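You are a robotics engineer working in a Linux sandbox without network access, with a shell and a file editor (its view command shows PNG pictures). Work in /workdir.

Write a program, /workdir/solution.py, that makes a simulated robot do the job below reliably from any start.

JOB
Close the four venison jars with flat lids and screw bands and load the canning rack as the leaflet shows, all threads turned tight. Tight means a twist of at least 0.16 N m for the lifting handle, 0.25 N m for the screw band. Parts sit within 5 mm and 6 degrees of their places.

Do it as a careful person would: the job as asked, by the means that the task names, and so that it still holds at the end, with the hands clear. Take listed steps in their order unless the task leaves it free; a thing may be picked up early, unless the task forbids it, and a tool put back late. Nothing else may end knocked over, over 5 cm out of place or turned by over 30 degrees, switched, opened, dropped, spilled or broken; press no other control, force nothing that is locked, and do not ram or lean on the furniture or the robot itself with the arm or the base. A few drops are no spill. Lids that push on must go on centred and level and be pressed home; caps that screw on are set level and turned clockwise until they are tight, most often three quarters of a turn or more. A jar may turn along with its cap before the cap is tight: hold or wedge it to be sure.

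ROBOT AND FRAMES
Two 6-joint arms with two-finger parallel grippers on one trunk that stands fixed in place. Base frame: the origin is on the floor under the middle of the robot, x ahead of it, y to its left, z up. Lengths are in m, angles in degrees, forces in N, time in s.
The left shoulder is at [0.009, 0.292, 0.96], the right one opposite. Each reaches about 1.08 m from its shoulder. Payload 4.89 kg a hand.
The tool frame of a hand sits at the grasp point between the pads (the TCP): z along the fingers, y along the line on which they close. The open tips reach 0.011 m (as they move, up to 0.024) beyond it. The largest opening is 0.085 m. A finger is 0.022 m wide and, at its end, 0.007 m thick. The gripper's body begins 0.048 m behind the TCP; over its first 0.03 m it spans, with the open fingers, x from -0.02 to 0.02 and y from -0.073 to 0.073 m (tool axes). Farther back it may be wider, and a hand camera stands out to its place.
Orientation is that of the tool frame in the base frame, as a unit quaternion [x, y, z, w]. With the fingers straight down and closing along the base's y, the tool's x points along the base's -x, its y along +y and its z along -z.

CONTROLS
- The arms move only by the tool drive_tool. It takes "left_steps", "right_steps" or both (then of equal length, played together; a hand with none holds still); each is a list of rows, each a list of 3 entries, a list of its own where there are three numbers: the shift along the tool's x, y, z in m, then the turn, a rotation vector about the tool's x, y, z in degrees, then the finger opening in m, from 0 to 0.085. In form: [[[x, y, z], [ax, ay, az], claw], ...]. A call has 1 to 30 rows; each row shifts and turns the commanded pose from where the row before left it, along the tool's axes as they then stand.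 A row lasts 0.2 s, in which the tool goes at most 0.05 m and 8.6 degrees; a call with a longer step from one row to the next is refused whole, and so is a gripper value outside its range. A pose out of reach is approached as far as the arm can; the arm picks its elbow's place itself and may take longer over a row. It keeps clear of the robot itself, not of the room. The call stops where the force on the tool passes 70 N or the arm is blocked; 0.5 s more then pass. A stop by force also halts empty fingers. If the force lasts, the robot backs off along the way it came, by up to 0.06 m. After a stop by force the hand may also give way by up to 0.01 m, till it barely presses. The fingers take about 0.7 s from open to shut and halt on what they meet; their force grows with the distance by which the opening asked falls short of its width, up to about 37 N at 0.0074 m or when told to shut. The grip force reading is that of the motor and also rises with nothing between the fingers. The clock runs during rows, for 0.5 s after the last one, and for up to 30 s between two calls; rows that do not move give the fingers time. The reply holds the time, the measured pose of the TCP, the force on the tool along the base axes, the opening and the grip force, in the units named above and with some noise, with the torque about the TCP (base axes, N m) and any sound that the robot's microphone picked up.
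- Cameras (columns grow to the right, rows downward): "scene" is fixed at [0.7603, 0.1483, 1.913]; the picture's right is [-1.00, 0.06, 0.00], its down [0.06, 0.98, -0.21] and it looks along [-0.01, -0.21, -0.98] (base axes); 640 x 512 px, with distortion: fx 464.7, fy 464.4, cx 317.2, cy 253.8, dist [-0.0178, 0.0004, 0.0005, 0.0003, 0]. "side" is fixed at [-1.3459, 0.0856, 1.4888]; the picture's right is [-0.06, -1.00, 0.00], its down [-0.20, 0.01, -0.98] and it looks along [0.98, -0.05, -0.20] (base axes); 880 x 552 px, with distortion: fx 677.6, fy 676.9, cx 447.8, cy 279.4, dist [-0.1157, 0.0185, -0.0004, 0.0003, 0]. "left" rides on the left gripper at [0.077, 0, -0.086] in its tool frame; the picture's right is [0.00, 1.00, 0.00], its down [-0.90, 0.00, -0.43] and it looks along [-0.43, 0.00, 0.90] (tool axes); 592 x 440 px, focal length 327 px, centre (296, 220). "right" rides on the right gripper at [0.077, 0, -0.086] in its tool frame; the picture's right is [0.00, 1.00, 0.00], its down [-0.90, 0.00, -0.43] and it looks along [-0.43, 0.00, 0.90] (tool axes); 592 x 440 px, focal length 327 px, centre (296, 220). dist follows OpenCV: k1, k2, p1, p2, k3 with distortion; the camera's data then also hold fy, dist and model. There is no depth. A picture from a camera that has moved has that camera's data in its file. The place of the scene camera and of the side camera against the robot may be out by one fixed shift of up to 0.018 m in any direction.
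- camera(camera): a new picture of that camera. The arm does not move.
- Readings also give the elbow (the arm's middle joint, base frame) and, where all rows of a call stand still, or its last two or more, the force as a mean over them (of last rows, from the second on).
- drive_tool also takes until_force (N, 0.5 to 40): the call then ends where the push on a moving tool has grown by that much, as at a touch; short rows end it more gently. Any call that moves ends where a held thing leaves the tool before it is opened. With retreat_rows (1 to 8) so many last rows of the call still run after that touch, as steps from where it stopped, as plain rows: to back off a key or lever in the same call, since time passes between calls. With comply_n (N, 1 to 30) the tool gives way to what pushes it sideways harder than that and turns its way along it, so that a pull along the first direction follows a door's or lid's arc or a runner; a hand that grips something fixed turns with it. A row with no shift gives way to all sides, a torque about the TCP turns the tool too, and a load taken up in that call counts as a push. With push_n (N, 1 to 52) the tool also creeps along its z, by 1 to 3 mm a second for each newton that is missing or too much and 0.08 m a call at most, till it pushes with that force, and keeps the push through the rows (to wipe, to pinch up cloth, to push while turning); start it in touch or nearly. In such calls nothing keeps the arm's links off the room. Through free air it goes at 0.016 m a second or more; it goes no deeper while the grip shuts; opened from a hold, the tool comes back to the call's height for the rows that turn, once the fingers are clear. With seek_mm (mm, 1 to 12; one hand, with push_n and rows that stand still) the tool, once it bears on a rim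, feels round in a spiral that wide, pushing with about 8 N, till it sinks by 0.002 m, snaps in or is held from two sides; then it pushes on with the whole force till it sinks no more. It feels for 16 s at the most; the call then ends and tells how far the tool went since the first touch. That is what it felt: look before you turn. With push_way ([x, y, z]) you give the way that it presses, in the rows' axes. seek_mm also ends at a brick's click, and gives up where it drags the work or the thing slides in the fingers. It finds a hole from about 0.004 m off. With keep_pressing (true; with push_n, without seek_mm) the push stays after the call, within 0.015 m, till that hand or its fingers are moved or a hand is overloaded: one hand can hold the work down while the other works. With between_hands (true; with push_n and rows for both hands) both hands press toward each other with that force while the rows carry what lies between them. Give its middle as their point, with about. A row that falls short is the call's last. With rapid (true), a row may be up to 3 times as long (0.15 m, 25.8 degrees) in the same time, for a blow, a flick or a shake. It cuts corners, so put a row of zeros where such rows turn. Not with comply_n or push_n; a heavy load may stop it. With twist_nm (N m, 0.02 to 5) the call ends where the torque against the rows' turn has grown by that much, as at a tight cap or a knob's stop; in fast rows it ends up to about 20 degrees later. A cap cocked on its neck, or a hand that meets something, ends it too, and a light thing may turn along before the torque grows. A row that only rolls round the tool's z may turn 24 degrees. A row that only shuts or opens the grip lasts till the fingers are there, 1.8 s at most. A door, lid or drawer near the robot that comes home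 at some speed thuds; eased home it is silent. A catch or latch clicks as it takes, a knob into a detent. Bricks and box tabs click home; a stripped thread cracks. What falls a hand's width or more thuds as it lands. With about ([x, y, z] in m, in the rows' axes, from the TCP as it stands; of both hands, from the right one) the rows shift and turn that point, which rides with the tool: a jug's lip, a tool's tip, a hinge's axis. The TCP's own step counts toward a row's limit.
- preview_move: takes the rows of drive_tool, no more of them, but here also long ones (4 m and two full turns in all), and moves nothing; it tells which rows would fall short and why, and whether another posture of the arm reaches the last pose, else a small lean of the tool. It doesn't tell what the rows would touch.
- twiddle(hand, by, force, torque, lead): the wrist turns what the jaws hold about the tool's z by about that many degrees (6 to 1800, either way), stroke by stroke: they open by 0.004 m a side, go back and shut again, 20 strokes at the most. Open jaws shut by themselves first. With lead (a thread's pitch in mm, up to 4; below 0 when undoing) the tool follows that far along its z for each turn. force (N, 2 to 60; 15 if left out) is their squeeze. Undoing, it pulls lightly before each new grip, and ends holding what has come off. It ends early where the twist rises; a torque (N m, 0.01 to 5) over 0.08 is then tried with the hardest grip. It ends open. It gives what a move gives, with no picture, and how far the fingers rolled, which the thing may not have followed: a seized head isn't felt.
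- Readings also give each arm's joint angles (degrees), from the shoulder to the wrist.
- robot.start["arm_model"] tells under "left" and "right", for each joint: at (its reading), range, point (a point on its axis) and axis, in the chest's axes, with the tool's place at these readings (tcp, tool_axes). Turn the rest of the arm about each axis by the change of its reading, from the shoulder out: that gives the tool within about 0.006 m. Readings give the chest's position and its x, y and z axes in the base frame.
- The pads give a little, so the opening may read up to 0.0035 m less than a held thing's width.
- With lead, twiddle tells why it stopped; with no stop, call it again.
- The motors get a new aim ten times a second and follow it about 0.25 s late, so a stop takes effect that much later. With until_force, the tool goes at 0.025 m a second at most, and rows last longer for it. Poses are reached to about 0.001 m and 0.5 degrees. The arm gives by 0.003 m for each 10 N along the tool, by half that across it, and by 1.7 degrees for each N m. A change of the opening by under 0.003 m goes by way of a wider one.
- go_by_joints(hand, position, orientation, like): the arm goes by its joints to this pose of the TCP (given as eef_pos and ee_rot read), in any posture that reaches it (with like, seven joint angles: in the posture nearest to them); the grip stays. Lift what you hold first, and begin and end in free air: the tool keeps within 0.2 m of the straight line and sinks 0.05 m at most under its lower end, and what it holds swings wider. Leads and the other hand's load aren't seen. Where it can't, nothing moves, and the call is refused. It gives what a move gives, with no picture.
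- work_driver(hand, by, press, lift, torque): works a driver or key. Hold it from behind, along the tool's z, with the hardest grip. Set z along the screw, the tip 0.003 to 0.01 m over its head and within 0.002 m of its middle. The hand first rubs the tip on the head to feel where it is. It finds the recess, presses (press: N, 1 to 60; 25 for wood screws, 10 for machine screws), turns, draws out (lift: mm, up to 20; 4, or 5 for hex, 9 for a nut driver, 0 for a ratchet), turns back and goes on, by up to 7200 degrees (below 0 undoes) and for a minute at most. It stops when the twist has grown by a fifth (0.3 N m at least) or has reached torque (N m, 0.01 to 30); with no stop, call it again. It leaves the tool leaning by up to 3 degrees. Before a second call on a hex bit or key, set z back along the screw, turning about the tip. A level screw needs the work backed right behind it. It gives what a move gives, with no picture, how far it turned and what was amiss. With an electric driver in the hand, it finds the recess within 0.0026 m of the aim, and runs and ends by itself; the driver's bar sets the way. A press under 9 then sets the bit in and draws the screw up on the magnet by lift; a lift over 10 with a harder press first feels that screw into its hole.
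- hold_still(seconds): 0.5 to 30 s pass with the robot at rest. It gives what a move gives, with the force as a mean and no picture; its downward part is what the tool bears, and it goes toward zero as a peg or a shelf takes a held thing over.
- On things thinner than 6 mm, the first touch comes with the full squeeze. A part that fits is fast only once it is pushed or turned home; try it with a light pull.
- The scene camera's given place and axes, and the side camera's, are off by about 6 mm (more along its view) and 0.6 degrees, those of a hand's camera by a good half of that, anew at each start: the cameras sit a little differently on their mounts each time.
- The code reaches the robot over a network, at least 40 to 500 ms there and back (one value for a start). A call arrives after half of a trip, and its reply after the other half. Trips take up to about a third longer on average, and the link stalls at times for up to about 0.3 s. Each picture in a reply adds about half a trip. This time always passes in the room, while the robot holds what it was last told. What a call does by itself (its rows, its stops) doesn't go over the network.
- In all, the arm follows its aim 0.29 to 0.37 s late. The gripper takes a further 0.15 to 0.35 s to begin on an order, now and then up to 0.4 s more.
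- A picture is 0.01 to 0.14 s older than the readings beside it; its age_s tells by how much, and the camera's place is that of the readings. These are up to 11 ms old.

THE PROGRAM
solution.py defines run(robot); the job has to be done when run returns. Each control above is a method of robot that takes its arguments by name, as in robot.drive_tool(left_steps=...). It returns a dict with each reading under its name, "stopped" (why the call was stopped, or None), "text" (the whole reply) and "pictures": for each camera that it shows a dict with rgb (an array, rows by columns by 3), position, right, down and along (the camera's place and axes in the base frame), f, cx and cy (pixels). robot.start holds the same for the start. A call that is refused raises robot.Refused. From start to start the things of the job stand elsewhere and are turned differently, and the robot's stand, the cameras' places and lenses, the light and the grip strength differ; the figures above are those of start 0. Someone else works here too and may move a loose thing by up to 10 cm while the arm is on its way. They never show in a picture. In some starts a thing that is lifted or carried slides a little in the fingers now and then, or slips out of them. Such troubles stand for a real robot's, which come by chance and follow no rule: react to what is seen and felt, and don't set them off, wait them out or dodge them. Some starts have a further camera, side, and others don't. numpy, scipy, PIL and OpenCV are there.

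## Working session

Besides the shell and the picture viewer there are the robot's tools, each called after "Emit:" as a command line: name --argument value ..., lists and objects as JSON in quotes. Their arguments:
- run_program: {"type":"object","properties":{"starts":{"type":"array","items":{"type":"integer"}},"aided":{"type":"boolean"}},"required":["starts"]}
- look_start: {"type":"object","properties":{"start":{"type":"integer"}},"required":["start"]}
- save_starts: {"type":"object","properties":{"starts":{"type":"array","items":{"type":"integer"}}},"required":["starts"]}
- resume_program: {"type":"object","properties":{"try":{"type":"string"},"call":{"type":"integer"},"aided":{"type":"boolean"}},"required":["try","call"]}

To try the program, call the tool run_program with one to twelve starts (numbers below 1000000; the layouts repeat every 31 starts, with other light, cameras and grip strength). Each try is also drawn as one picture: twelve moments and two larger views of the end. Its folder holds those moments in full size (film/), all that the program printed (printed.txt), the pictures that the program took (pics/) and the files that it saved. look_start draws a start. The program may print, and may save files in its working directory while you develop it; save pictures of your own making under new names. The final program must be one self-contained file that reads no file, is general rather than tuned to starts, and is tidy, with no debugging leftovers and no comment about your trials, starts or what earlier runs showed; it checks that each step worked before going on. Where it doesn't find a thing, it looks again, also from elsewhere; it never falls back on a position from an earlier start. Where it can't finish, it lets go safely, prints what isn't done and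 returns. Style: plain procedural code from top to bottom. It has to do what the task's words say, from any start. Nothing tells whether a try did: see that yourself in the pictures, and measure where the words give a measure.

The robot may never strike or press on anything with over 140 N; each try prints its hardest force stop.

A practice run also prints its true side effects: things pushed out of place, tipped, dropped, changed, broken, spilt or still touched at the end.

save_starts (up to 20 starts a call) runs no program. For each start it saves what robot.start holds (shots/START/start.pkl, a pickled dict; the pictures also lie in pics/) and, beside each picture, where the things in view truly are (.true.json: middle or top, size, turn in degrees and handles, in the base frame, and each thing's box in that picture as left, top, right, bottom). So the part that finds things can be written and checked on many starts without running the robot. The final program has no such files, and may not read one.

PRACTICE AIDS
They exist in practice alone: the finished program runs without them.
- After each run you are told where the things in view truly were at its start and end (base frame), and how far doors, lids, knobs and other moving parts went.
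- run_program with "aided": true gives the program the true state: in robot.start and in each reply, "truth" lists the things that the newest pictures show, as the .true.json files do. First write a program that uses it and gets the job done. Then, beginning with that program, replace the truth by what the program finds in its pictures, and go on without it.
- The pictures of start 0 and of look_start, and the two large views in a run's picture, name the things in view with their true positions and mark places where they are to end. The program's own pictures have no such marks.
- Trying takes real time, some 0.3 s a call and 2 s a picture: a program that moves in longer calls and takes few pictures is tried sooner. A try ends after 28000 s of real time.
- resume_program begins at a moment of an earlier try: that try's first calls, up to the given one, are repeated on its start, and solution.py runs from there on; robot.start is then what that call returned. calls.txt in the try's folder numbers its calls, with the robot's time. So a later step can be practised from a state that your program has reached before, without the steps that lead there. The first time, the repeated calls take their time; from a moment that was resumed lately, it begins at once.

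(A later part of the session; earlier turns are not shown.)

```bash
cd /workdir; cat dev/f/3_find.py
```

```text
def sure(part):
    return part["edges"] > (0.35 if part["kind"] in ("jar", "rack") else 0.42) and part["colour"] > 0.45


def clearest(parts):
    return max(parts, key=lambda part: part["edges"])


def upright(part):
    return part["axes"][2, 2] > 0.7


def reversed_thing(part):
    """The same thing end for end, with its coloured part left where it is."""
    pivot = {"jar": -0.009, "handle": 0.05}.get(part["kind"], 0.0)
    return thing(part["kind"], part["at"] + 2 * pivot * part["axes"][:, 2], part["axes"] * [1, -1, -1])


def sunk(jar):
    """How far a jar would reach into the counter."""
    axis = jar["axes"][:, 2]
    return max(bot["counter"] + 0.046 * abs(axis[2]) + 0.030 * np.hypot(*axis[:2]) - 0.006 - jar["at"][2], 0)


def merit(part):
    return part["edges"] - (15 * sunk(part) if part["kind"] == "jar" else 0)


def meat_contrast(jar, views):
    """How much darker the views are just inside the contour of a jar's meat than just outside."""
    steps = []
    for view in views:
        contour = tube(0.0235, -0.0295, 0.0295, (view["eye"] - jar["at"]) @ jar["axes"], faces=False).mean(1)
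        pixels = project(view, jar["at"] + (np.multiply.outer([0.85, 1.2], contour) - 0.009 * UP) @ jar["axes"].T)
        inside, outside = sample(view["light"], pixels).mean(-1)
        steps.append(np.mean(np.clip(outside - inside, -0.5, 0.5) * sample(view["free"], pixels).min(0)))
    return sum(steps) - 15 * sunk(jar)


def slanted_jar(jar, views):
    """Starts for fitting a jar that rests at any slant: the pose near this one that best covers its dark meat."""
    best = meat_contrast(jar, views)
    for jolt in np.random.default_rng(0).normal(size=(1500, 6)) * np.geomspace(1.5, 0.2, 1500)[:, None]:
        trial = thing("jar", jar["at"] + jolt[:3] * [0.005, 0.005, 0.01], turned(12 * jolt[3:]) @ jar["axes"])
        best, jar = max((best, jar), (meat_contrast(trial, views), trial), key=lambda pair: pair[0])
    return [thing("jar", jar["at"] + lift * UP, jar["axes"]) for lift in (-0.006, 0, 0.006)]


def scan(views, kind, spot, lenience):
    """All things of a kind round a spot whose outline fits both views."""
    rests = [] if kind == "handle" else [(-SOLID[kind][0][0], [np.eye(3)])]
    if kind in ("jar", "handle"):
        rests.append((SOLID[kind][1][0], [lying(yaw) for yaw in range(0, 360, 5 if kind == "handle" else 12)]))
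    else:
        rests.append((0.1, [np.eye(3)]))
    edges, colour = (0.42, 0.68) if kind == "jar" else (0.53, 0.6)
    guesses = [(view, guess) for height, attitudes in rests for view in views
               for guess in seek(view, kind, attitudes, above(spot, height), 0.26, 6)]
    leeway, found = [0.004, 0.004, 0.004, 3, 3, 3], []
    for view, guess in guesses:
        if any(apart(guess["at"], part["at"]) < 0.01 and part["edges"] > 0.5 for part in found):
            continue
        ray = guess["at"] - view["eye"]
        starts = [thing(kind, guess["at"] + lift * ray / ray[2], guess["axes"]) for lift in (0, 0.016, PLATE)]
        if kind == "jar" and not upright(guess):
            if any(apart(starts[1]["at"], part["at"]) < 0.035 and merit(part) > 0.47 for part in found):
                continue
            starts += slanted_jar(starts[1], views)
            starts += [reversed_thing(start) for start in starts]
        part = max((fit(start, views, leeway) for start in starts), key=merit)
        if part["edges"] > 0.3 and part["colour"] > 0.4:
            ends = [part, reversed_thing(part)] if kind == "jar" and not upright(part) else [part]
            found.append(max([part] + [measure(end, views, leeway) for end in ends], key=merit))
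    return [part for part in found if merit(part) > edges - lenience and part["colour"] > colour - 3 * lenience]


def levelled(part):
    """A thing that stands or lies nearly level, made exactly so and given a fixed roll."""
    axis = part["axes"][:, 2]
    if upright(part):
        tilt = swing(UP, axis)
        return {**part, "axes": turned(tilt) if np.linalg.norm(tilt) > 5 else np.eye(3)}
    flat = lying(azimuth(-axis))
    return {**part, "axes": turned(swing(flat[:, 2], axis)) @ flat if abs(axis[2]) > 0.08 else flat}


def same(a, b):
    return a["kind"] == b["kind"] and np.linalg.norm(a["at"] - b["at"]) < 0.035


def forget(part):
    bot["loose"] = [other for other in bot["loose"] if not same(other, part)]


def note(part):
    forget(part)
    if not any(same(part, other) for other in placed()):
        bot["loose"].append(levelled(part))


def survey(spot, lenience=0.0):
    """Looks down on a spot from two places and notes the loose things round it."""
    side = "left" if spot[1] > bot["rack"]["at"][1] else "right"
    shoulder = bot["shoulder"][side]
    out = azimuth(spot - shoulder)
    spot = above(shoulder + min(apart(spot, shoulder), 0.93) * heading(out), 0)
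    views = [peer(side, spot + shift * heading(out + 90), 0.35) for shift in (0.04, -0.04)]
    bot["loose"] = [part for part in bot["loose"] if apart(part["at"], spot) > 0.1 or part["kind"] == "bowl"]
    for kind in LOOSE:
        for part in sorted(scan(views, kind, spot, lenience), key=merit):
            note(part)


def spots_round_rack(distance, first):
    return [bot["rack"]["at"] + distance * heading(angle) for angle in range(first, first + 360, 60)]


def find(kind):
    """The loose thing of this kind that is nearest to where one was last; looks round for one if need be."""
    last = bot["last seen"]
    spots = spots_round_rack(0.1, 0)[::2] + spots_round_rack(0.25, 0) + [bot["rack"]["at"] + 0.36 * heading(80)]
    spots.sort(key=lambda spot: apart(spot, bot["picked"].get(kind, last)))
    for spot, lenience in [(None, 0)] + [(spot, lenience) for lenience in (0, 0.04) for spot in spots]:
        if spot is not None:
            survey(spot, lenience)
        parts = [part for part in bot["loose"] if part["kind"] == kind]
        if parts:
            return min(parts, key=lambda part: apart(part["at"], last))
    bot["patience"] -= 5
    raise Trouble(f"no loose {kind} is to be seen")


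def spot_again(view, part, half=0.02):
    """Measures a thing anew that should be at about this pose; None if it is not there."""
    kind = part["kind"]
    if kind == "rack":
        yaws = range(-44, 45, 4) if 0 in bot["stage"] else [0, -3, 3] if max(bot["stage"]) > 2 else [0]
    else:
        yaws = range(-8, 9, 4) if kind == "handle" or not upright(part) else [0]
    leeway = [0.004, 0.004, 0.001, 0, 0, 3 if len(yaws) > 1 else 0]
    guesses = seek(view, kind, [turned(yaw * UP) @ part["axes"] for yaw in yaws], part["at"], half)
    seen = clearest(measure(guess, [view], leeway) for guess in [part] + guesses)
    return seen if sure(seen) else None


def look_for(side, part, half):
    """Like spot_again, from straight above and then from aslant."""
    for shift in ((0, 0, 0), (-0.05, 0.04, 0.02), (0.05, -0.04, 0.02)):
        seen = spot_again(peer(side, part["at"] + shift, 0.2), part, half)
        if seen:
            return seen
    raise Trouble(f"a {part['kind']} is not to be seen in its place")


# ---------------------------------------------------------------- the rack

def seat(kind, hole):
    """A thing as it sits in its place over one of the rack's holes."""
    rack = bot["rack"]
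    return thing(kind, above(rack["at"] + rack["axes"] @ bot["holes"][hole], SEAT[kind]))


def placed():
    return [seat(kind, hole) for hole in range(4) for kind in ("jar", "lid", "band")[:bot["stage"][hole]]]


def obstacles(but=None):
    return [part for part in bot["loose"] + placed() + [bot["rack"]] if not (but and same(part, but))]


def rack_yaw():
    return azimuth(bot["rack"]["axes"][:, 0])


def calibrate(side):
    """Looks at the rack from all round, which gives both its pose and how this hand's camera sits."""
    centre, views = bot["rack"]["at"], []
    ahead, way = arm_heading(side, centre), 1 if side == "right" else -1
    for yaw, lean, toward, distance in ((0, 20, 0, 0.31), (-60, 0, 0, 0.25), (-130, 0, 0, 0.33),
                                        (40, 0, 0, 0.36), (90, 0, 0, 0.25), (150, 20, -30, 0.27)):
        views.append(peer(side, centre, distance, attitude(ahead + way * yaw, lean, ahead + way * toward)))
    rack = spot_again(views[-1], bot["rack"], 0.11) or bot["rack"]
    rack = fit(rack, views, [0.01, 0.01, 0.01, 0, 0, 5] + [0.005] * 3 + [0.5] * 3, reaches=(6, 5, 4, 3, 2, 1.5, 1, 1))
    if rack["edges"] < 0.5:
        return False
    bot.update(rack=rack, counter=rack["at"][2] - PLATE)
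    bot["mount"][side] = bot["mount"][side] + rack["mount"]
    return True


def find_rack():
    """Takes hints from the scene camera, or else sweeps the space ahead, till a hand's camera confirms the rack."""
    attitudes, scene = [turned(yaw * UP) for yaw in range(-45, 45, 4)], look("scene")
    hints = seek(scene, "rack", attitudes, above((0.6, 0), PLATE), 0.35, 5, 0.003)
    hints.sort(key=lambda hint: -fit(hint, [scene], [0.01, 0.01, 0.01, 0, 0, 4], reaches=(2, 1.5, 1, 1))["edges"])
    sweep = [above((x, y), PLATE) for x in (0.65, 0.5) for y in (0.05, -0.15, 0.25)]
    for spot in [hint["at"] for hint in hints if hint["at"][0] < 0.8][:3] + sweep:
        view = peer("right", spot, 0.33)
        for guess in seek(view, "rack", attitudes, spot, 0.16, 3):
            bot["rack"] = measure(guess, [view], [0.004, 0.004, 0.01, 0, 0, 3])
            if sure(bot["rack"]) and all(calibrate(side) or calibrate(side) for side in ("right", "left")):
                return
    raise Trouble("the rack is not to be seen")


def check_rack(side):
    """Measures the rack anew from above, past its jars and the hand's load."""
    for yaw in (0, 90, -90):
        yaw += rack_yaw() - 90 * round((rack_yaw() - arm_heading(side, bot["rack"]["at"]) - 20) / 90)
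        travel(side, above(bot["rack"]["at"] + 0.05 * heading(yaw), 0.22), attitude(yaw))
        view = look(side)
        bare = masked(view, [body(part) for part in placed() + load(side)])
        rack = spot_again(view if min(bot["stage"]) > 2 else bare, bot["rack"], 0.11)
        if rack:
            bot["rack"] = measure(rack, [bare], [0.004, 0.004, 0.001, 0, 0, 0])
            return
    raise Trouble("the rack is not to be seen")
```

```bash
cd /workdir; cat dev/f/4_work.py; cat dev/f/9_dev.py dev/f/x_drop.py; cat dev/off.py dev/g/marg.py
```

```text
# ---------------------------------------------------------------- picking up and setting down

def grasps(side, part):
    """Ways to take a thing: (cost, TCP, attitude, opening, width when held), in the thing's own frame."""
    kind, axes = part["kind"], part["axes"]
    if kind in ("lid", "band"):
        size, low = (0.054, -0.005) if kind == "lid" else (0.062, -0.003)
        away = apart(part["at"], bot["shoulder"][side])
        least = min(LENS_TILT + 400 * max(away - 0.96, 0), 42)
        for lean in (least, (least + 42) / 2, 42):
            for turn in range(-180, 180, 15):
                toward = arm_heading(side, part["at"]) - (18 if away > 0.93 else 30) + turn
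                R = attitude(toward + 180, lean, toward)
                cost = 4e-5 * (abs(turn + 5) + lean - least)
                yield cost, low * UP - R @ [-0.008, 0, tip_reach(size)], R, size + 0.014, size
    elif upright(part):
        for turn in range(-120, 121, 10):
            yield 2e-5 * abs(turn), 0.022 * UP, attitude(arm_heading(side, part["at"]) + turn), OPEN, 0.060
    else:
        level = lying(0).T
        if kind == "jar":
            yield 0, np.array([0, 0.001, 0.016]), level @ attitude(180, 45, 0), 0.078, 0.060
        else:
            yield 0, np.array([0, 0.015, 0.057]), level @ attitude(180, 45, 0), 0.068, 0.056
        for along in (-0.008,) if kind == "jar" else (0.015, -0.005, -0.025):
            for yaw, lean, tilt in np.ndindex(2, 5, 3):
                R = level @ turned([15 * (tilt - 1), 0, 0]) @ attitude(180 * yaw, 20 * (lean - 2), 0)
                cost = 0.011 + 3e-5 * (20 * abs(lean - 2) + 15 * abs(tilt - 1)) + 0.05 * abs(along - 0.015)
                if kind == "jar":
                    yield cost, along * UP + 0.003 * -R[:, 2], R, 0.074, 0.060
                else:
                    yield cost, along * UP - 0.0195 * R[:, 2], R, 0.026, 0.012


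def best_grasp(side, part):
    """The grasp with most room on the way in, and its worth; what has failed here before counts for less."""
    others, best = obstacles(but=part), (-1.0, None)
    enough = 0.006 if part["kind"] in ("lid", "band") else 0.015
    failed = [R for other, R in bot["tried"] if same(other, part)]
    for grasp in grasps(side, part):
        cost, p, R, claw, _ = grasp
        p, R = part["at"] + part["axes"] @ p, part["axes"] @ R
        cost += 0.1 * max(0.07 - wall_gap(side, p, R), 0)
        cost += sum(0.004 * np.exp(-4 * Rotation.from_matrix(R.T @ other).magnitude() ** 2) for other in failed)
        if -cost > best[0] and reachable(side, p, R):
            corners = hand_boxes(claw)
            points = p + ((corners[:, :, None] + corners[:, None]) / 2).reshape(-1, 3) @ R.T
            way = np.concatenate([points - back * R[:, 2] for back in (0, 0.02, 0.04, 0.06)])
            if points[:, 2].min() > bot["counter"] - 0.003:
                best = max(best, (min(room(way, others) - enough, 0) - cost, grasp), key=lambda pair: pair[0])
    return best


def load(side):
    """What a hand holds, in the base frame: a list of one thing or none."""
    held, (p, R) = bot["held"][side], pose(side)
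    return [thing(held["kind"], p + R @ held["at"], R @ held["axes"])] if held else []


def check_load(side, view):
    """Measures how the held thing sits in the fingers, where it may have slid."""
    (part,), (p, R) = load(side), pose(side)
    leeway = [0.004, 0.001, 0.004, 1, 4, 1]
    starts = [thing(part["kind"], part["at"] + R @ [x, 0, z], part["axes"])
              for x in np.linspace(-0.015, 0.015, 7) for z in np.linspace(-0.01, 0.02, 7)]
    part = clearest(measure(start, [view], leeway, R) for start in (part, clearest(fit(s, [view], leeway, R) for s in starts)))
    if not sure(part):
        raise Trouble(f"the {part['kind']} does not sit right in the fingers")
    bot["held"][side].update(at=(part["at"] - p) @ R, axes=R.T @ part["axes"])


def pick(side, part):
    """Takes a thing, looking at it once more from close by and again before the fingers shut."""
    kind = part["kind"]
    bot["last seen"] = bot["picked"][kind] = part["at"]
    worth, grasp = best_grasp(side, part)
    forget(part)
    if worth < -0.04:
        raise Trouble(f"the hand cannot get at a {kind}")
    _, p, R, bot["claw"][side], size = grasp
    bot["tried"].append((part, part["axes"] @ R))
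    for back in (0.07, 0.0):
        axes = part["axes"] @ R
        goal = part["at"] + part["axes"] @ p
        if back:
            travel(side, goal - back * axes[:, 2], axes)
        else:
            move(side, goal - 0.045 * axes[:, 2], axes, step=0.005, until_force=8)
            settle(side, goal - 0.045 * axes[:, 2], axes)
            if not touch(side, 0.045 * axes[:, 2], 6, 0.004):
                settle(side, goal, axes)
        part = spot_again(look(side), part)
        if part is None:
            raise Trouble(f"a {kind} is no longer where it was")
    off = (part["at"] + part["axes"] @ p - pose(side)[0]) @ axes
    if np.abs(off).max() > 0.006:
        raise Trouble(f"the {kind} is not between the fingers")
    grip(side, SHUT)
    if abs(width(side) - size) > 0.004:
        raise Trouble(f"the fingers did not close on the {kind}")
    bot["tried"].pop()
    here, axes = pose(side)
    at = (part["at"] - here) @ axes * [1, 0, 1]
    bot["held"][side] = {"kind": kind, "at": at, "axes": axes.T @ part["axes"], "claw": grasp[3], "from": (here, axes)}
    move(side, here + 0.012 * UP)
    move(side, here + 0.012 * UP - 0.05 * axes[:, 2])
    rise(side)


def release(side):
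    """Opens the fingers and draws them back; gives the thing that they held."""
    parts, claw = load(side), bot["held"][side]["claw"] if bot["held"][side] else max(width(side) + 0.012, 0.03)
    bot["held"][side] = None
    grip(side, min(claw, OPEN))
    p, R = pose(side)
    move(side, p - 0.05 * R[:, 2], R)
    return parts


def put_down(side, p, R):
    """Lowers the load till it rests, about where the hand has this pose, and lets go."""
    travel(side, np.r_[p[:2], safe_height(side)], R)
    touch(side, (p[2] - 0.02 - pose(side)[0][2]) * UP, 4, 0.004)
    bot["last seen"] = release(side)[0]["at"]


def carrying_pose(side, at, R):
    """The hand's pose near attitude R at which its load stands upright with its middle at this point."""
    held = bot["held"][side]
    R = turned(swing(R @ held["axes"][:, 2], UP)) @ R
    return at - R @ held["at"], R


def insert(side, at, R, depth, pitch):
    """Lowers the load by depth to its seat; where it bears on the rim instead, tries again beside."""
    travel(side, *carrying_pose(side, at + (depth + 0.022) * UP, R))
    for radius, count in ((0, 1), (1, 6), (2, 12)):
        for angle in np.arange(count) * 360 / count:
            check_load(side, look(side))
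            p, R = carrying_pose(side, at + radius * pitch * heading(angle), R)
            settle(side, p + (depth + 0.005) * UP, R)
            touch(side, -(depth + 0.010) * UP, 3, min(depth / 3, 0.002))
            if pose(side)[0][2] - p[2] < max(depth / 2, 0.0045):
                return
            move(side, np.r_[pose(side)[0][:2], p[2] + depth + 0.006])
    raise Trouble(f"the {load(side)[0]['kind']} does not go into its place")


def free_places():
    """Points of the counter: between the places where the jars stood, and between these and the rack."""
    return [(a + b) / 2 for a in bot["ground"] for b in bot["ground"] + [bot["rack"]["at"]]]


def take_lying(side, part):
    """Takes a lying thing so that the hand can turn it upright; tells whether it could.

    Where the hand has no room for that, it only moves the thing to a free place.
    """
    direct = best_grasp(side, part)[1]
    pick(side, part)
    if direct[0] == 0:
        return True
    held, options = bot["held"][side], []
    for place in free_places():
        for yaw in range(0, 360, 30):
            there = thing(part["kind"], above(place, SOLID[part["kind"]][1][0]), lying(yaw))
            R = there["axes"] @ held["axes"].T
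            p = there["at"] - R @ held["at"]
            space = min(room(body(there), obstacles()), room(p + hand_boxes(held["claw"]).reshape(-1, 3) @ R.T, obstacles()))
            if reachable(side, p, R) and space > 0.005:
                options.append((min(space, 0.04) + 3 * best_grasp(side, there)[0], p, R))
    if not options:
        raise Trouble(f"there is no free place for the {part['kind']}")
    put_down(side, *max(options, key=lambda option: option[0])[1:])
    survey(bot["last seen"])
    return False


def stand_up(side):
    """Turns the held jar upright and sets it on a free place."""
    options = []
    for place in free_places():
        for yaw in range(0, 360, 30):
            there = thing("jar", above(place, 0.046))
            p, R = carrying_pose(side, there["at"], attitude(yaw, 45, yaw))
            hand = p + hand_boxes(0.078).reshape(-1, 3) @ R.T
            if reachable(side, p, R):
                space = room(np.concatenate([body(there), hand, hand - 0.05 * R[:, 2]]), obstacles())
                options.append((min(space, 0.04) - 0.02 * apart(place, pose(side)[0]), p, R))
    _, p, R = max(options, key=lambda option: option[0])
    travel(side, np.r_[p[:2], safe_height(side)], R)
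    check_load(side, look(side))
    put_down(side, *carrying_pose(side, above(load(side)[0]["at"], 0.046), R))
    survey(bot["last seen"])


# ---------------------------------------------------------------- the steps

def load_jar(hole):
    side = "left"
    for _ in range(5):
        jar = find("jar")
        if upright(jar):
            break
        if take_lying(side, jar):
            stand_up(side)
    else:
        raise Trouble("a jar does not stay upright")
    pick(side, jar)
    check_rack(side)
    R = pose(side)[1]
    insert(side, seat("jar", hole)["at"], R, 0.024, 0.0025)
    bot["last seen"] = release(side)[0]["at"]
    rise(side)
    if not spot_again(look(side), seat("jar", hole), 0.004):
        raise Trouble("the jar does not stand in its hole")


def cover(kind, under, hole):
    """Sets a lid on a jar, or a band on a lid; gives the thing as it then sits, and the middle of what is under it."""
    side = "right"
    pick(side, find(kind))
    lean = swing(-UP, bot["held"][side]["from"][1][:, 2])
    toward = arm_heading(side, bot["rack"]["at"]) - 30
    R = attitude(toward + 180, np.linalg.norm(lean), toward)
    for again in (False, True):
        if again:
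            check_rack(side)
        travel(side, *carrying_pose(side, above(seat(kind, hole)["at"] - 0.06 * heading(toward), 0.14), R))
        view = look(side)
        check_load(side, view)
        target = spot_again(masked(view, map(body, load(side))), seat(under, hole), 0.008)
        if target:
            break
    else:
        bot["stage"][hole] -= 1
        raise Trouble(f"there is no {under} to put the {kind} on")
    bot["holes"][hole] = (target["at"] - bot["rack"]["at"]) @ bot["rack"]["axes"] * [1, 1, 0]
    at = seat(kind, hole)["at"]
    move(side, *carrying_pose(side, above(at, 0.14), R))
    insert(side, at, R, 0.003 if kind == "lid" else 0.008, 0.0012)
    bot["last seen"] = release(side)[0]["at"]
    part = spot_again(look(side), seat(kind, hole), 0.008)
    if not part or apart(part["at"], at) > 0.0035:
        raise Trouble(f"the {kind} is not centred on its jar")


def lay_lid(hole):
    cover("lid", "jar", hole)


def screw_band(hole):
    """Sets a band on its jar and runs it down with the fingertips pressed on its top."""
    side = "right"
    cover("band", "lid", hole)
    bot["claw"][side] = 0.044
    seated = above(seat("band", hole)["at"], 0.102 + tip_reach(0.044))
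    R = attitude(arm_heading(side, seated) + 160)
    for stroke in range(5):
        travel(side, seated + 0.02 * UP, R)
        settle(side, seated + 0.015 * UP, R)
        if not touch(side, -0.02 * UP, 4):
            raise Trouble("the fingers find no band to turn")
        roll(side, 200 if stroke else 300, 10, push_n=18, twist_nm=0.25)
        if stroke and pose(side)[0][2] < seated[2] + 0.0005:
            rise(side)
            return
    raise Trouble("the band does not run down")


def tighten_band(hole):
    """Presses the palm on a band, which also holds the jar on the rack, and turns it tight."""
    side = "right"
    bot["claw"][side] = OPEN
    band = look_for(side, thing("band", above(seat("band", hole)["at"], BAND_HOME)), 0.008)
    ahead = arm_heading(side, band["at"])
    yaw = ahead + 90 + wrap(rack_yaw() - ahead, 90)
    for stroke in range(5):
        travel(side, above(band["at"], 0.125), attitude(yaw + 6))
        settle(side, above(band["at"], 0.12), attitude(yaw + 6))
        if not touch(side, -0.075 * UP, 6, 0.004) or pose(side)[0][2] > bot["counter"] + 0.058:
            raise Trouble("the palm does not get onto the band")
        drive(side, [row(side)] * 10, push_n=52, keep_pressing=True)
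        drive(side, [row(side, (0, 0, 0.001))] * 3)
        tight = "torque grew" in (roll(side, 12, 1, twist_nm=0.35 if stroke else 0.9) or "")
        move(side, pose(side)[0] + 0.006 * UP)
        move(side, above(band["at"], 0.125), attitude(yaw))
        if tight and stroke:
            rise(side)
            return
    raise Trouble("the band does not come tight")


def set_handle():
    """Turns the handle upright and stands its socket on the rack's stud."""
    side = "left"
    check_rack(side)
    for _ in range(4):
        if take_lying(side, find("handle")):
            break
    else:
        raise Trouble("the handle lies where the hand cannot turn it upright")
    options = []
    for yaw in rack_yaw() + np.array([45, 135, -45, -135]):
        p, R = carrying_pose(side, above(bot["rack"]["at"], SEAT["handle"]), attitude(yaw, 45, yaw))
        space = room(p + hand_boxes(0.068).reshape(-1, 3) @ R.T, bot["loose"])
        options.append((reachable(side, p, R) + min(space, 0.05) - 1e-5 * abs(wrap(yaw - arm_heading(side, p))), R))
    R = max(options, key=lambda option: option[0])[1]
    travel(side, np.r_[pose(side)[0][:2], safe_height(side)], R)
    check_load(side, look(side))
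    insert(side, above(bot["rack"]["at"], SEAT["handle"]), R, 0.010, 0.0014)
    (handle,) = release(side)
    bot["last seen"] = handle["at"]
    bot["handle"] = spot_again(look(side), handle, 0.004)
    if not bot["handle"]:
        raise Trouble("the handle does not stand on the stud")


def screw_handle():
    """Screws the handle down by half turns, then tightens it in small steps."""
    side = "left"
    bot["claw"][side] = 0.075
    top = above(bot["rack"]["at"], 0.164)
    ahead = arm_heading(side, top) + 75
    travel(side, np.r_[pose(side)[0][:2], top[2] + 0.045], pose(side)[1])
    move(side, top + 0.045 * UP, attitude(ahead))
    view = look(side)
    handle = clearest(fit(thing("handle", above(top, SEAT["handle"]), turned(yaw * UP)), [view], [0.002, 0.002, 0.003, 0, 0, 5])
                      for yaw in range(0, 180, 6))
    if handle["colour"] < 0.7:
        bot["handle"] = None
        raise Trouble("the handle does not stand on the stud")
    R = attitude(ahead + wrap(azimuth(handle["axes"][:, 0]) - ahead, 180))
    move(side, top + 0.045 * UP, R)
    for stroke in range(12):
        move(side, top, R, step=0.005 if stroke == 0 else 0.03)
        settle(side, top, R)
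        grip(side, SHUT)
        if abs(width(side) - 0.018) > 0.004:
            raise Trouble("the fingers did not close on the handle")
        if roll(side, 180, 7.5, push_n=8, twist_nm=0.13):
            break
        top = (top + pose(side)[0]) / 2 - 0.0003 * UP
        grip(side, 0.075)
        roll(side, -180, 22)
    for _ in range(15):
        roll(side, 3, 1, push_n=18)
        if twist(side) > 0.3:
            grip(side, 0.06)
            move(side, pose(side)[0] + 0.06 * UP)
            return
    raise Trouble("the handle does not come tight")


def recover(side):
    """Frees a hand after a trouble: puts its load back where it came from and draws away."""
    for attempt in range(3):
        try:
            if attempt:
                move(side, pose(side)[0] + 0.04 * unit(home(side) - pose(side)[0]))
            if bot["held"][side]:
                put_down(side, *bot["held"][side]["from"])
            elif pose(side)[0][2] < safe_height(side) + 0.03:
                release(side)
            rise(side)
            grip(side, OPEN)
            return
        except Trouble as trouble:
            print(f"While freeing the {side} hand: {trouble}.")


def next_step():
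    """The first step of the leaflet that is not done: its name, hand, function and hole."""
    stage = min(bot["stage"])
    if stage < 4:
        return (("loading a jar", "left", load_jar), ("laying a lid", "right", lay_lid),
                ("screwing a band on", "right", screw_band),
                ("tightening a band", "right", tighten_band))[stage] + (bot["stage"].index(stage),)
    return "fitting the handle", "left", None, None


def run(robot):
    start = robot.start
    bot.update(robot=robot, now=start, counter=WORKTOP, loose=[], picked={}, tried=[], handle=None, patience=20,
               holes=[0.065 * heading(90 * k) for k in range(4)], stage=[0] * 4,
               claw={side: OPEN for side in SIDES}, held={side: None for side in SIDES},
               mount={side: np.zeros(6) for side in SIDES},
               shoulder={side: np.array(start["chest position"]) + start["arm_model"][side]["point"][0] for side in SIDES})
    try:
        park("left")
        park("right")
        find_rack()
        bot["last seen"] = bot["rack"]["at"]
        for spot in spots_round_rack(0.25, 210):
            survey(spot)
        closures = np.array([find("lid")["at"]] + [part["at"] for part in bot["loose"] if part["kind"] in ("lid", "band")])
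        way = heading(azimuth(closures.mean(0) - bot["rack"]["at"]))
        bot["wall"] = way, (closures @ way).max()
    except (Trouble, robot.Refused) as trouble:
        print(f"Nothing is done: {trouble}.")
        return
    rack = bot["rack"]
    bot["ground"] = [part["at"] for part in bot["loose"] if part["kind"] == "jar"]
    bot["holes"].sort(key=lambda hole: -apart(rack["at"] + rack["axes"] @ hole, bot["shoulder"]["left"]))
    done = False
    while not done and bot["patience"] > 0:
        name, side, step, hole = next_step()
        try:
            if step:
                step(hole)
                bot["stage"][hole] += 1
            elif not bot["handle"]:
                set_handle()
            else:
                screw_handle()
                done = True
        except (Trouble, robot.Refused) as trouble:
            print(f"While {name}: {trouble}.")
            bot["patience"] -= 1
            recover(side)
            try:
                survey(bot["last seen"])
            except Trouble:
                pass
    for side in SIDES:
        move(side, pose(side)[0] + 0.03 * UP)
        park(side)
    print("Done." if done else f"Not done: {name} and what follows it.")


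# ---- development hooks
import pickle as _pk, time as _tm, functools as _ft, sys as _sys
np.set_printoptions(precision=4, suppress=True, linewidth=200)
_D = {"n": 0, "t0": _tm.time(), "truth": [], "f": open("log.txt", "w")}
def _log(*a):
    print(f"[{bot['now']['t']} {_tm.time()-_D['t0']:.0f}]", *a, file=_D["f"], flush=True)
def print(*a, _p=print, **k):
    if "file" not in k: _log("PRINT", *a); a = (f"[{bot['now']['t']}]",) + a
    _p(*a, **k)
def _err(p):
    c = [t for t in _D["truth"] if t["name"].endswith(p["kind"])]
    if not c: return ""
    t = min(c, key=lambda t: np.linalg.norm(t["centre"] - p["at"]))
    return f" err {((p['at']-t['centre'])*1000).round(1)} ttilt {t['tilt']}"
def _fmt(p):
    if not p: return "None"
    return f"{p['kind']} {p['at']} az {azimuth(-p['axes'][:,2]):.0f} tilt {np.degrees(np.arccos(np.clip(p['axes'][2,2],-1,1))):.1f} e {p.get('edges',0):.2f} c {p.get('colour',0):.2f}" + _err(p)
def _fault(k): return k
class _R:
    def __init__(s, r): s.r = r; s.Refused = r.Refused; s.start = r.start
    def camera(s, camera):
        r = s.r.camera(camera=camera); _D["n"] += 1; _D["truth"] = r.get("truth") or []
        pic = dict(r["pictures"][camera]); rgb = pic.pop("rgb")
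        tag = _sys._getframe(2).f_code.co_name
        if tag == "peer": tag = _sys._getframe(3).f_code.co_name
        name = f"v{_D['n']:03d}_{camera}_{tag.replace('_','')}"
        cv2.imwrite(name + ".png", rgb[:, :, ::-1])
        st = {k: v for k, v in bot.items() if k not in ("robot", "now")}
        _pk.dump({"pic": pic, "truth": r.get("truth"), "bot": st, "r": {k: v for k, v in bot["now"].items() if k not in ("pictures", "arm_model")}}, open(name + ".pkl", "wb"))
        _log("look", name); _D["calls"] = _D.get("calls", 0) + 1
        return r
    def drive_tool(s, **k):
        k = _fault(k)
        r = s.r.drive_tool(**k); h = "left" if "left_steps" in k else "right"; _D["calls"] = _D.get("calls", 0) + 1
        snd = [l for l in r["text"].split("\n") if "sound" in l or "hear" in l or "microphone" in l]
        if snd: _log("SOUND", snd)
        o = {a: b for a, b in k.items() if not a.endswith("steps")}
        if o and _sys._getframe(2).f_code.co_name != "move" or r["stopped"]:
            print(f"[{r['t']}]   #{_D['calls']} {_sys._getframe(2).f_code.co_name}<{_sys._getframe(3).f_code.co_name}", h, o, r[h + "_eef_pos"], "F", r[h + "_wrist_force"], "M", r[h + "_moment"], "w", r[h + "_grip_width"], (r["stopped"] or "")[11:70], file=_D["f"], flush=True)
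        return r
def _wrap(name, after):
    f = globals()[name]
    def g(*a, **k):
        r = f(*a, **k); after(r, *a, **k); return r
    globals()[name] = g
_wrap("spot_again", lambda r, v, p, *a: _log("  again", p["kind"], "->", _fmt(r), "" if not r else f"moved {((r['at']-p['at'])*1000).round(1)}"))
_wrap("check_load", lambda r, s, v: _log("  load", _fmt(load(s)[0]), "tool", (bot["held"][s]["at"] * 1000).round(1)))
_wrap("best_grasp", lambda r, s, p: r[1] and _sys._getframe(2).f_code.co_name == "pick" and _log("  grasp", p["kind"], round(r[0], 4), "gap", round(wall_gap(s, p["at"] + p["axes"] @ r[1][1], p["axes"] @ r[1][2]), 3), "lean", round(np.linalg.norm(swing(-UP, p["axes"] @ r[1][2][:, 2]))), "to", round(azimuth(p["axes"] @ r[1][2][:, 2]))))
_wrap("scan", lambda r, *a: [_log("  scan", _fmt(p)) for p in r])
_wrap("calibrate", lambda r, s: _log("calibrate", r, _fmt(bot["rack"]), bot["mount"][s]))
_wrap("grip", lambda r, s, c: _log("  grip", c, width(s), bot["now"][s + "_gripper_force"]) if c == 0 else 0)
def _st(): _pk.dump({"bot": {k: v for k, v in bot.items() if k not in ("robot", "now")}}, open(f"s{_D['calls']:04d}.pkl", "wb"))
_wrap("next_step", lambda r: _st() or _log(f"STEP #{_D['calls']}", r[0], r[3], bot["stage"], "loose", "".join(sorted(p["kind"][:2] for p in bot["loose"]))))
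_run = run
def run(robot):
    _run(_R(robot))

# ---- fault injection (development only)
_F = {}
def _fault(k):
    h = "left" if "left_steps" in k else "right"; held = bot["held"][h]; rows = k[h + "_steps"]
    if "rng" not in _F:
        g = _F["rng"] = np.random.default_rng(int(abs(bot["now"]["left_eef_pos"][0] * 1e4) + abs(bot["now"]["right_eef_pos"][1] * 1e6)) + _SEED)
        _F["plan"] = {kind: [int(g.integers(n)), g.uniform(0.04, 0.14) if g.random() < 0.6 else g.uniform(0.14, 0.3)] for kind, n in _KINDS}
        _log("plan", _F["plan"])
    if not held or held["kind"] not in _F["plan"] or len(k) > 1: return k
    nth, far = _F["plan"][held["kind"]]
    if held["kind"] != "handle" and bot["stage"].index(min(bot["stage"])) < nth: return k
    for i, r in enumerate(rows):
        held["way"] = held.get("way", 0) + np.linalg.norm(r[0])
        if held["way"] > far:
            del _F["plan"][held["kind"]]; _log("FAULT", held["kind"], round(far, 3), pose(h)[0])
            w = min(width(h) + 0.008, 0.085)
            return {h + "_steps": rows[:i] + [[r[0], r[1], w]] + [[[0, 0, 0], [0, 0, 0], w]] * 4 + [[[0, 0, 0], [0, 0, 0], 0.0]] * 7}
    return k
_SEED = 0
_KINDS = (("jar", 4), ("lid", 4), ("band", 4), ("handle", 1))
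"""offline helpers for dev-hook pickles"""
import sys, pickle, glob, cv2, numpy as np, importlib
sys.path.insert(0, '/workdir/dev')
import core as C
np.set_printoptions(precision=4, suppress=True, linewidth=200)
class Fake:
    def __init__(s, pic): s.pic = pic
    def camera(s, camera): return {"pictures": {camera: s.pic}}
def get(run, n):
    f = glob.glob(f'/workdir/runs/{run}*/v{n:03d}_*.pkl')[0] if isinstance(n, int) else n
    d = pickle.load(open(f, 'rb')); rgb = cv2.imread(f[:-4] + '.png')[:, :, ::-1]
    C.bot.clear(); C.bot.update(d['bot']); C.bot.setdefault('holes', C.bot.get('jars')); C.bot['now'] = d['r']; C.bot['robot'] = Fake({**d['pic'], 'rgb': rgb})
    cam = f.split('/')[-1].split('_')[1]
    v = C.look(cam); v['rgb'] = rgb.copy(); v['truth'] = d['truth']; v['cam'] = cam; v['file'] = f
    return v
def draw(v, parts, s=2, mask=True):
    im = cv2.resize(v['rgb'][:, :, ::-1], None, fx=s, fy=s, interpolation=cv2.INTER_CUBIC)
    if mask:
        m = cv2.resize(v['free'], None, fx=s, fy=s, interpolation=cv2.INTER_NEAREST) < .5
        im[m] = (im[m] * 0.6 + np.array([60, 0, 0])).astype(np.uint8)
    for p in parts:
        sh = C.outline(p['kind'], (v['eye'] - p['at']) @ p['axes'])
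        px = C.project(v, p['at'] + sh @ p['axes'].T)
        at, n, w, sh = C.find_edges(v, px, 1)
        for q, ww, ss in zip(px.mean(1), w, sh):
            if ss: cv2.circle(im, (int((q[0] + .5) * s), int((q[1] + .5) * s)), 1, (0, 255, 0) if ww > .35 else (0, 0, 255), -1)
    return im
def fmt(p):
    if not p: return 'None'
    return f"{p['kind']} {p['at']} az {C.azimuth(-p['axes'][:,2]):.0f} tilt {np.degrees(np.arccos(np.clip(p['axes'][2,2],-1,1))):.1f} e {p.get('edges',0):.2f} c {p.get('colour',0):.2f}"
import sys,glob,re,collections,numpy as np
D=collections.defaultdict(list)
for r in sys.argv[1:]:
  for d in sorted(glob.glob(f'/workdir/runs/{r}*')):
    last=''
    for l in open(d+'/log.txt'):
        m=re.search(r'look (v\d+)_(\w+)',l)
        if m: last=m.group(2); n=m.group(1)
        m=re.search(r'(again|scan) (\w+) .* e ([\d.]+) c ([\d.]+)',l)
        if m: D[(m.group(1),m.group(2),last)].append((float(m.group(3)),float(m.group(4)),d.split('/')[-1],n))
for k,v in sorted(D.items()):
    e=sorted(v,key=lambda x:x[0]); c=sorted(v,key=lambda x:x[1])
    print(k,len(v),'e',[x[0] for x in e[:4]],'med',e[len(e)//2][0],e[0][2:],'| c',[x[1] for x in c[:4]],'med',c[len(c)//2][1],c[0][2:])
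```

```bash
cd /workdir; ls runs/028_start23 | head -80; grep -v "^\[.*#" runs/028_start23/log.txt | head -80; python dev/g/marg.py 028
```

```text
calls.txt
film
film.png
log.txt
pics
printed.txt
solution.py
v001_scene_findrack.pkl
v001_scene_findrack.png
v002_right_findrack.pkl
v002_right_findrack.png
v003_right_calibrate.pkl
v003_right_calibrate.png
v004_right_calibrate.pkl
v004_right_calibrate.png
v005_right_calibrate.pkl
v005_right_calibrate.png
v006_right_calibrate.pkl
v006_right_calibrate.png
v007_right_calibrate.pkl
v007_right_calibrate.png
v008_right_calibrate.pkl
v008_right_calibrate.png
v009_left_calibrate.pkl
v009_left_calibrate.png
v010_left_calibrate.pkl
v010_left_calibrate.png
v011_left_calibrate.pkl
v011_left_calibrate.png
v012_left_calibrate.pkl
v012_left_calibrate.png
v013_left_calibrate.pkl
v013_left_calibrate.png
v014_left_calibrate.pkl
v014_left_calibrate.png
v015_right_survey.pkl
v015_right_survey.png
v016_right_survey.pkl
v016_right_survey.png
v017_right_survey.pkl
v017_right_survey.png
v018_right_survey.pkl
v018_right_survey.png
v019_right_survey.pkl
v019_right_survey.png
v020_right_survey.pkl
v020_right_survey.png
v021_left_survey.pkl
v021_left_survey.png
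v022_left_survey.pkl
v022_left_survey.png
v023_left_survey.pkl
v023_left_survey.png
v024_left_survey.pkl
v024_left_survey.png
v025_left_survey.pkl
v025_left_survey.png
v026_left_survey.pkl
v026_left_survey.png
v027_right_survey.pkl
v027_right_survey.png
v028_right_survey.pkl
v028_right_survey.png
v029_left_survey.pkl
v029_left_survey.png
v030_left_survey.pkl
v030_left_survey.png
v031_right_survey.pkl
v031_right_survey.png
v032_right_survey.pkl
v032_right_survey.png
v033_left_survey.pkl
v033_left_survey.png
v034_left_survey.pkl
v034_left_survey.png
v035_left_survey.pkl
v035_left_survey.png
v036_left_survey.pkl
v036_left_survey.png
v037_right_survey.pkl
[5.7 5] look v001_scene_findrack
[13.1 13] look v002_right_findrack
[19.5 19] look v003_right_calibrate
[23.4 24] look v004_right_calibrate
[27.0 28] look v005_right_calibrate
[33.1 33] look v006_right_calibrate
[36.4 37] look v007_right_calibrate
[40.2 40] look v008_right_calibrate
[40.2 42]   again rack -> rack [0.5259 0.0064 0.9441] az -180 tilt 0.0 e 0.70 c 1.00 err [-0.1 -2.6  6.1] ttilt 0 moved [-0.3  0.1  0.4]
[40.2 43] calibrate True rack [0.5262 0.009  0.9444] az -180 tilt 0.0 e 0.68 c 0.69 err [ 0.2 -0.   6.4] ttilt 0 [-0.0027 -0.0009 -0.0004 -0.1424  0.0192 -0.2391]
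[52.3 51] look v009_left_calibrate
[56.1 55] look v010_left_calibrate
[59.9 59] look v011_left_calibrate
[65.9 64] look v012_left_calibrate
[69.3 67] look v013_left_calibrate
[73.2 72] look v014_left_calibrate
[73.2 76]   again rack -> rack [0.5263 0.0061 0.9434] az -180 tilt 0.0 e 0.70 c 1.00 err [ 0.3 -2.9  5.4] ttilt 0 moved [ 0.1 -2.9 -1. ]
[73.2 78] calibrate True rack [0.5261 0.0089 0.944 ] az -180 tilt 0.0 e 0.67 c 1.00 err [ 0.1 -0.1  6. ] ttilt 0 [-0.0016  0.0002 -0.0008 -0.0141 -0.1968 -0.1862]
[84.8 91] look v015_right_survey
[87.4 96] look v016_right_survey
[123.6 281] look v017_right_survey
[126.0 284] look v018_right_survey
[126.0 453]   scan band [ 0.609  -0.1584  0.9222] az -125 tilt 2.2 e 0.72 c 1.00 err [ 0.  -0.4  0.2] ttilt 0
[126.0 453]   scan band [ 0.6716 -0.0703  0.9226] az -146 tilt 1.6 e 0.70 c 1.00 err [ 0.6 -0.3  0.6] ttilt 0
[126.0 453]   scan band [ 0.6787 -0.2517  0.9209] az -174 tilt 1.4 e 0.67 c 1.00 err [ 0.7 -0.7 -1.1] ttilt 0
[159.7 502] look v019_right_survey
[162.1 505] look v020_right_survey
[162.1 668]   scan band [ 0.6781 -0.2511  0.9214] az 80 tilt 1.3 e 0.69 c 1.00 err [ 0.1 -0.1 -0.6] ttilt 0
[162.1 668]   scan band [ 0.741  -0.3106  0.9215] az 134 tilt 1.8 e 0.70 c 1.00 err [-1.   0.4 -0.5] ttilt 0
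[162.1 668]   scan band [ 0.6716 -0.0698  0.922 ] az -48 tilt 2.2 e 0.69 c 0.61 err [ 0.6  0.2 -0. ] ttilt 0
[162.1 668]   scan band [ 0.6091 -0.1577  0.923 ] az -9 tilt 1.7 e 0.71 c 1.00 err [0.1 0.3 1. ] ttilt 0
[203.3 707] look v021_left_survey
[205.8 710] look v022_left_survey
[205.8 836]   scan band [ 0.6715 -0.0705  0.9211] az 93 tilt 0.8 e 0.67 c 1.00 err [ 0.5 -0.5 -0.9] ttilt 0
[205.8 859]   scan handle [0.6039 0.1664 0.9228] az -36 tilt 89.7 e 0.57 c 1.00 err [-0.1 -0.6 -0.2] ttilt 90
[205.8 869]   scan bowl [0.7564 0.2596 1.0386] az 38 tilt 0.9 e 0.68 c 1.00 err [-0.6 -2.4 62.6] ttilt 0
[239.6 887] look v023_left_survey
[242.0 889] look v024_left_survey
[242.0 949]   scan jar [0.5173 0.3707 0.9587] az 90 tilt 1.3 e 0.51 c 1.00 err [ 0.3  1.7 -1.3] ttilt 0
[242.0 949]   scan jar [0.4917 0.2097 0.9592] az -168 tilt 0.6 e 0.55 c 0.95 err [-0.3 -0.3 -0.8] ttilt 0
[242.0 949]   scan jar [0.3918 0.1002 0.9593] az 125 tilt 0.7 e 0.50 c 0.90 err [-0.2 -0.8 -0.7] ttilt 0
[242.0 1014]   scan handle [0.6043 0.1663 0.9216] az -36 tilt 90.5 e 0.64 c 1.00 err [ 0.3 -0.7 -1.4] ttilt 90
[277.5 1054] look v025_left_survey
[280.1 1058] look v026_left_survey
[280.1 1071]   scan jar [0.3061 0.1282 0.9603] az 79 tilt 0.4 e 0.52 c 0.99 err [0.1 0.2 0.3] ttilt 0
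[280.1 1071]   scan jar [0.3924 0.1009 0.9595] az 133 tilt 0.4 e 0.56 c 0.98 err [ 0.4 -0.1 -0.5] ttilt 0
[280.1 1071]   scan jar [0.4932 0.2108 0.9603] az 22 tilt 0.9 e 0.43 c 0.87 err [1.2 0.8 0.3] ttilt 0
[315.7 1117] look v027_right_survey
[318.1 1122] look v028_right_survey
[318.1 1147]   scan band [ 0.6714 -0.0704  0.92  ] az 122 tilt 0.8 e 0.74 c 1.00 err [ 0.4 -0.4 -2. ] ttilt 0
[318.1 1147]   scan band [ 0.6084 -0.159   0.9197] az 67 tilt 0.6 e 0.70 c 1.00 err [-0.6 -1.  -2.3] ttilt 0
[318.1 1147]   scan band [ 0.6779 -0.2522  0.9207] az 128 tilt 0.8 e 0.70 c 1.00 err [-0.1 -1.2 -1.3] ttilt 0
[318.1 1150]   scan handle [0.6043 0.1677 0.9214] az -35 tilt 88.7 e 0.57 c 0.81 err [ 0.3  0.7 -1.6] ttilt 90
[355.1 1184] look v029_left_survey
[357.6 1190] look v030_left_survey
[357.6 1197]   scan jar [0.4917 0.2106 0.9598] az -144 tilt 0.4 e 0.55 c 1.00 err [-0.3  0.6 -0.2] ttilt 0
[357.6 1197]   scan jar [0.3913 0.1011 0.9599] az 155 tilt 1.3 e 0.51 c 0.94 err [-0.7  0.1 -0.1] ttilt 0
[357.6 1209]   scan handle [0.6045 0.1673 0.9208] az -36 tilt 90.8 e 0.68 c 1.00 err [ 0.5  0.3 -2.2] ttilt 90
[357.6 1209]   scan handle [0.5233 0.2257 0.9196] az 144 tilt 88.6 e 0.54 c 1.00 err [-80.7  58.7  -3.4] ttilt 90
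[386.9 1239] look v031_right_survey
[389.5 1242] look v032_right_survey
[389.5 1271]   scan jar [0.3923 0.1008 0.9595] az -101 tilt 0.6 e 0.44 c 0.76 err [ 0.3 -0.2 -0.5] ttilt 0
[389.5 1279]   scan band [ 0.6091 -0.1587  0.9204] az -179 tilt 0.6 e 0.71 c 1.00 err [ 0.1 -0.7 -1.6] ttilt 0
[389.5 1279]   scan band [ 0.6722 -0.0701  0.9204] az 174 tilt 1.0 e 0.66 c 1.00 err [ 1.2 -0.1 -1.6] ttilt 0
[389.5 1283]   scan handle [0.6042 0.1662 0.9236] az -36 tilt 89.4 e 0.63 c 0.78 err [ 0.2 -0.8  0.6] ttilt 90
[431.2 1325] look v033_left_survey
[433.6 1330] look v034_left_survey
[433.6 1352]   scan handle [0.6039 0.1664 0.9227] az -36 tilt 90.0 e 0.61 c 1.00 err [-0.1 -0.6 -0.3] ttilt 90
[433.6 1354]   scan bowl [0.7546 0.2615 1.0414] az 8 tilt 1.1 e 0.62 c 1.00 err [-2.4 -0.5 65.4] ttilt 0
[461.5 1382] look v035_left_survey
[464.1 1386] look v036_left_survey
[464.1 1399]   scan jar [0.4922 0.2104 0.9593] az 139 tilt 0.4 e 0.57 c 0.96 err [ 0.2  0.4 -0.7] ttilt 0
[464.1 1399]   scan jar [0.3923 0.1006 0.9582] az 86 tilt 0.4 e 0.51 c 0.94 err [ 0.3 -0.4 -1.8] ttilt 0
[464.1 1399]   scan jar [0.3059 0.1276 0.9584] az 47 tilt 0.5 e 0.49 c 0.96 err [-0.1 -0.4 -1.6] ttilt 0
[464.1 1399]   scan jar [0.3058 0.1276 0.9578] az 113 tilt 0.1 e 0.47 c 0.96 err [-0.2 -0.4 -2.2] ttilt 0
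[464.1 1399]   scan jar [0.5173 0.3695 0.9605] az -180 tilt 0.3 e 0.53 c 0.80 err [0.3 0.5 0.5] ttilt 0
[464.1 1410]   scan handle [0.6041 0.1667 0.9246] az -36 tilt 92.9 e 0.70 c 1.00 err [ 0.1 -0.3  1.6] ttilt 90
[494.2 1429] look v037_right_survey
[496.5 1431] look v038_right_survey
[496.5 1461]   scan band [ 0.6782 -0.2513  0.9216] az 147 tilt 1.2 e 0.73 c 1.00 err [ 0.2 -0.3 -0.4] ttilt 0
('again', 'band', 'right_cover') 44 e [0.44, 0.45, 0.47, 0.47] med 0.56 ('028_start47', 'v084') | c [0.62, 0.62, 0.65, 0.67] med 0.76 ('028_start24', 'v089')
('again', 'band', 'right_lookfor') 44 e [0.52, 0.53, 0.55, 0.56] med 0.64 ('028_start30', 'v090') | c [0.56, 0.63, 0.64, 0.64] med 0.76 ('028_start29', 'v090')
('again', 'band', 'right_pick') 93 e [0.44, 0.44, 0.51, 0.54] med 0.6 ('028_start27', 'v087') | c [0.53, 0.69, 0.74, 0.76] med 0.97 ('028_start27', 'v094')
('again', 'handle', 'left_pick') 22 e [0.63, 0.64, 0.66, 0.67] med 0.71 ('028_start22', 'v093') | c [0.76, 0.77, 0.81, 0.83] med 1.0 ('028_start24', 'v096')
('again', 'handle', 'left_sethandle') 11 e [0.64, 0.66, 0.69, 0.69] med 0.69 ('028_start51', 'v114') | c [1.0, 1.0, 1.0, 1.0] med 1.0 ('028_start22', 'v096')
('again', 'jar', 'left_loadjar') 44 e [0.41, 0.42, 0.43, 0.44] med 0.5 ('028_start51', 'v064') | c [0.79, 0.8, 0.81, 0.81] med 0.89 ('028_start51', 'v059')
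('again', 'jar', 'left_pick') 94 e [0.4, 0.4, 0.4, 0.41] med 0.49 ('028_start51', 'v038') | c [0.59, 0.59, 0.6, 0.61] med 0.81 ('028_start51', 'v050')
('again', 'jar', 'right_cover') 44 e [0.43, 0.44, 0.45, 0.45] med 0.5 ('028_start30', 'v054') | c [0.91, 0.92, 0.93, 0.93] med 0.97 ('028_start29', 'v049')
('again', 'lid', 'right_cover') 90 e [0.59, 0.59, 0.61, 0.61] med 0.73 ('028_start30', 'v067') | c [1.0, 1.0, 1.0, 1.0] med 1.0 ('028_start22', 'v051')
('again', 'lid', 'right_pick') 88 e [0.65, 0.65, 0.66, 0.66] med 0.74 ('028_start27', 'v052') | c [1.0, 1.0, 1.0, 1.0] med 1.0 ('028_start22', 'v047')
('again', 'rack', 'left_calibrate') 12 e [0.66, 0.66, 0.68, 0.68] med 0.69 ('028_start22', 'v014') | c [1.0, 1.0, 1.0, 1.0] med 1.0 ('028_start22', 'v014')
('again', 'rack', 'left_checkrack') 58 e [0.45, 0.46, 0.49, 0.49] med 0.7 ('028_start29', 'v091') | c [1.0, 1.0, 1.0, 1.0] med 1.0 ('028_start22', 'v029')
('again', 'rack', 'right_calibrate') 12 e [0.63, 0.63, 0.64, 0.65] med 0.67 ('028_start27', 'v008') | c [1.0, 1.0, 1.0, 1.0] med 1.0 ('028_start22', 'v008')
('scan', 'band', 'left_survey') 23 e [0.63, 0.64, 0.65, 0.65] med 0.67 ('028_start51', 'v022') | c [0.66, 0.67, 0.72, 1.0] med 1.0 ('028_start27', 'v086')
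('scan', 'band', 'right_survey') 109 e [0.54, 0.56, 0.57, 0.59] med 0.67 ('028_start26', 'v018') | c [0.61, 0.61, 0.66, 0.67] med 1.0 ('028_start23', 'v020')
('scan', 'bowl', 'left_survey') 14 e [0.56, 0.57, 0.59, 0.61] med 0.63 ('028_start25', 'v022') | c [1.0, 1.0, 1.0, 1.0] med 1.0 ('028_start22', 'v022')
('scan', 'handle', 'left_survey') 34 e [0.53, 0.54, 0.55, 0.55] med 0.61 ('028_start22', 'v024') | c [0.76, 0.82, 0.94, 1.0] med 1.0 ('028_start27', 'v022')
('scan', 'handle', 'right_survey') 4 e [0.56, 0.57, 0.63, 0.63] med 0.63 ('028_start23', 'v048') | c [0.78, 0.78, 0.81, 0.81] med 0.81 ('028_start23', 'v032')
('scan', 'jar', 'left_survey') 128 e [0.43, 0.43, 0.43, 0.43] med 0.49 ('028_start23', 'v026') | c [0.71, 0.73, 0.73, 0.73] med 0.93 ('028_start28', 'v026')
('scan', 'jar', 'right_survey') 25 e [0.42, 0.43, 0.43, 0.43] med 0.45 ('028_start24', 'v016') | c [0.68, 0.75, 0.75, 0.76] med 0.87 ('028_start29', 'v016')
('scan', 'lid', 'left_survey') 11 e [0.55, 0.57, 0.57, 0.6] med 0.6 ('028_start51', 'v022') | c [1.0, 1.0, 1.0, 1.0] med 1.0 ('028_start26', 'v022')
('scan', 'lid', 'right_survey') 56 e [0.55, 0.56, 0.56, 0.58] med 0.65 ('028_start27', 'v018') | c [1.0, 1.0, 1.0, 1.0] med 1.0 ('028_start22', 'v020')
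```

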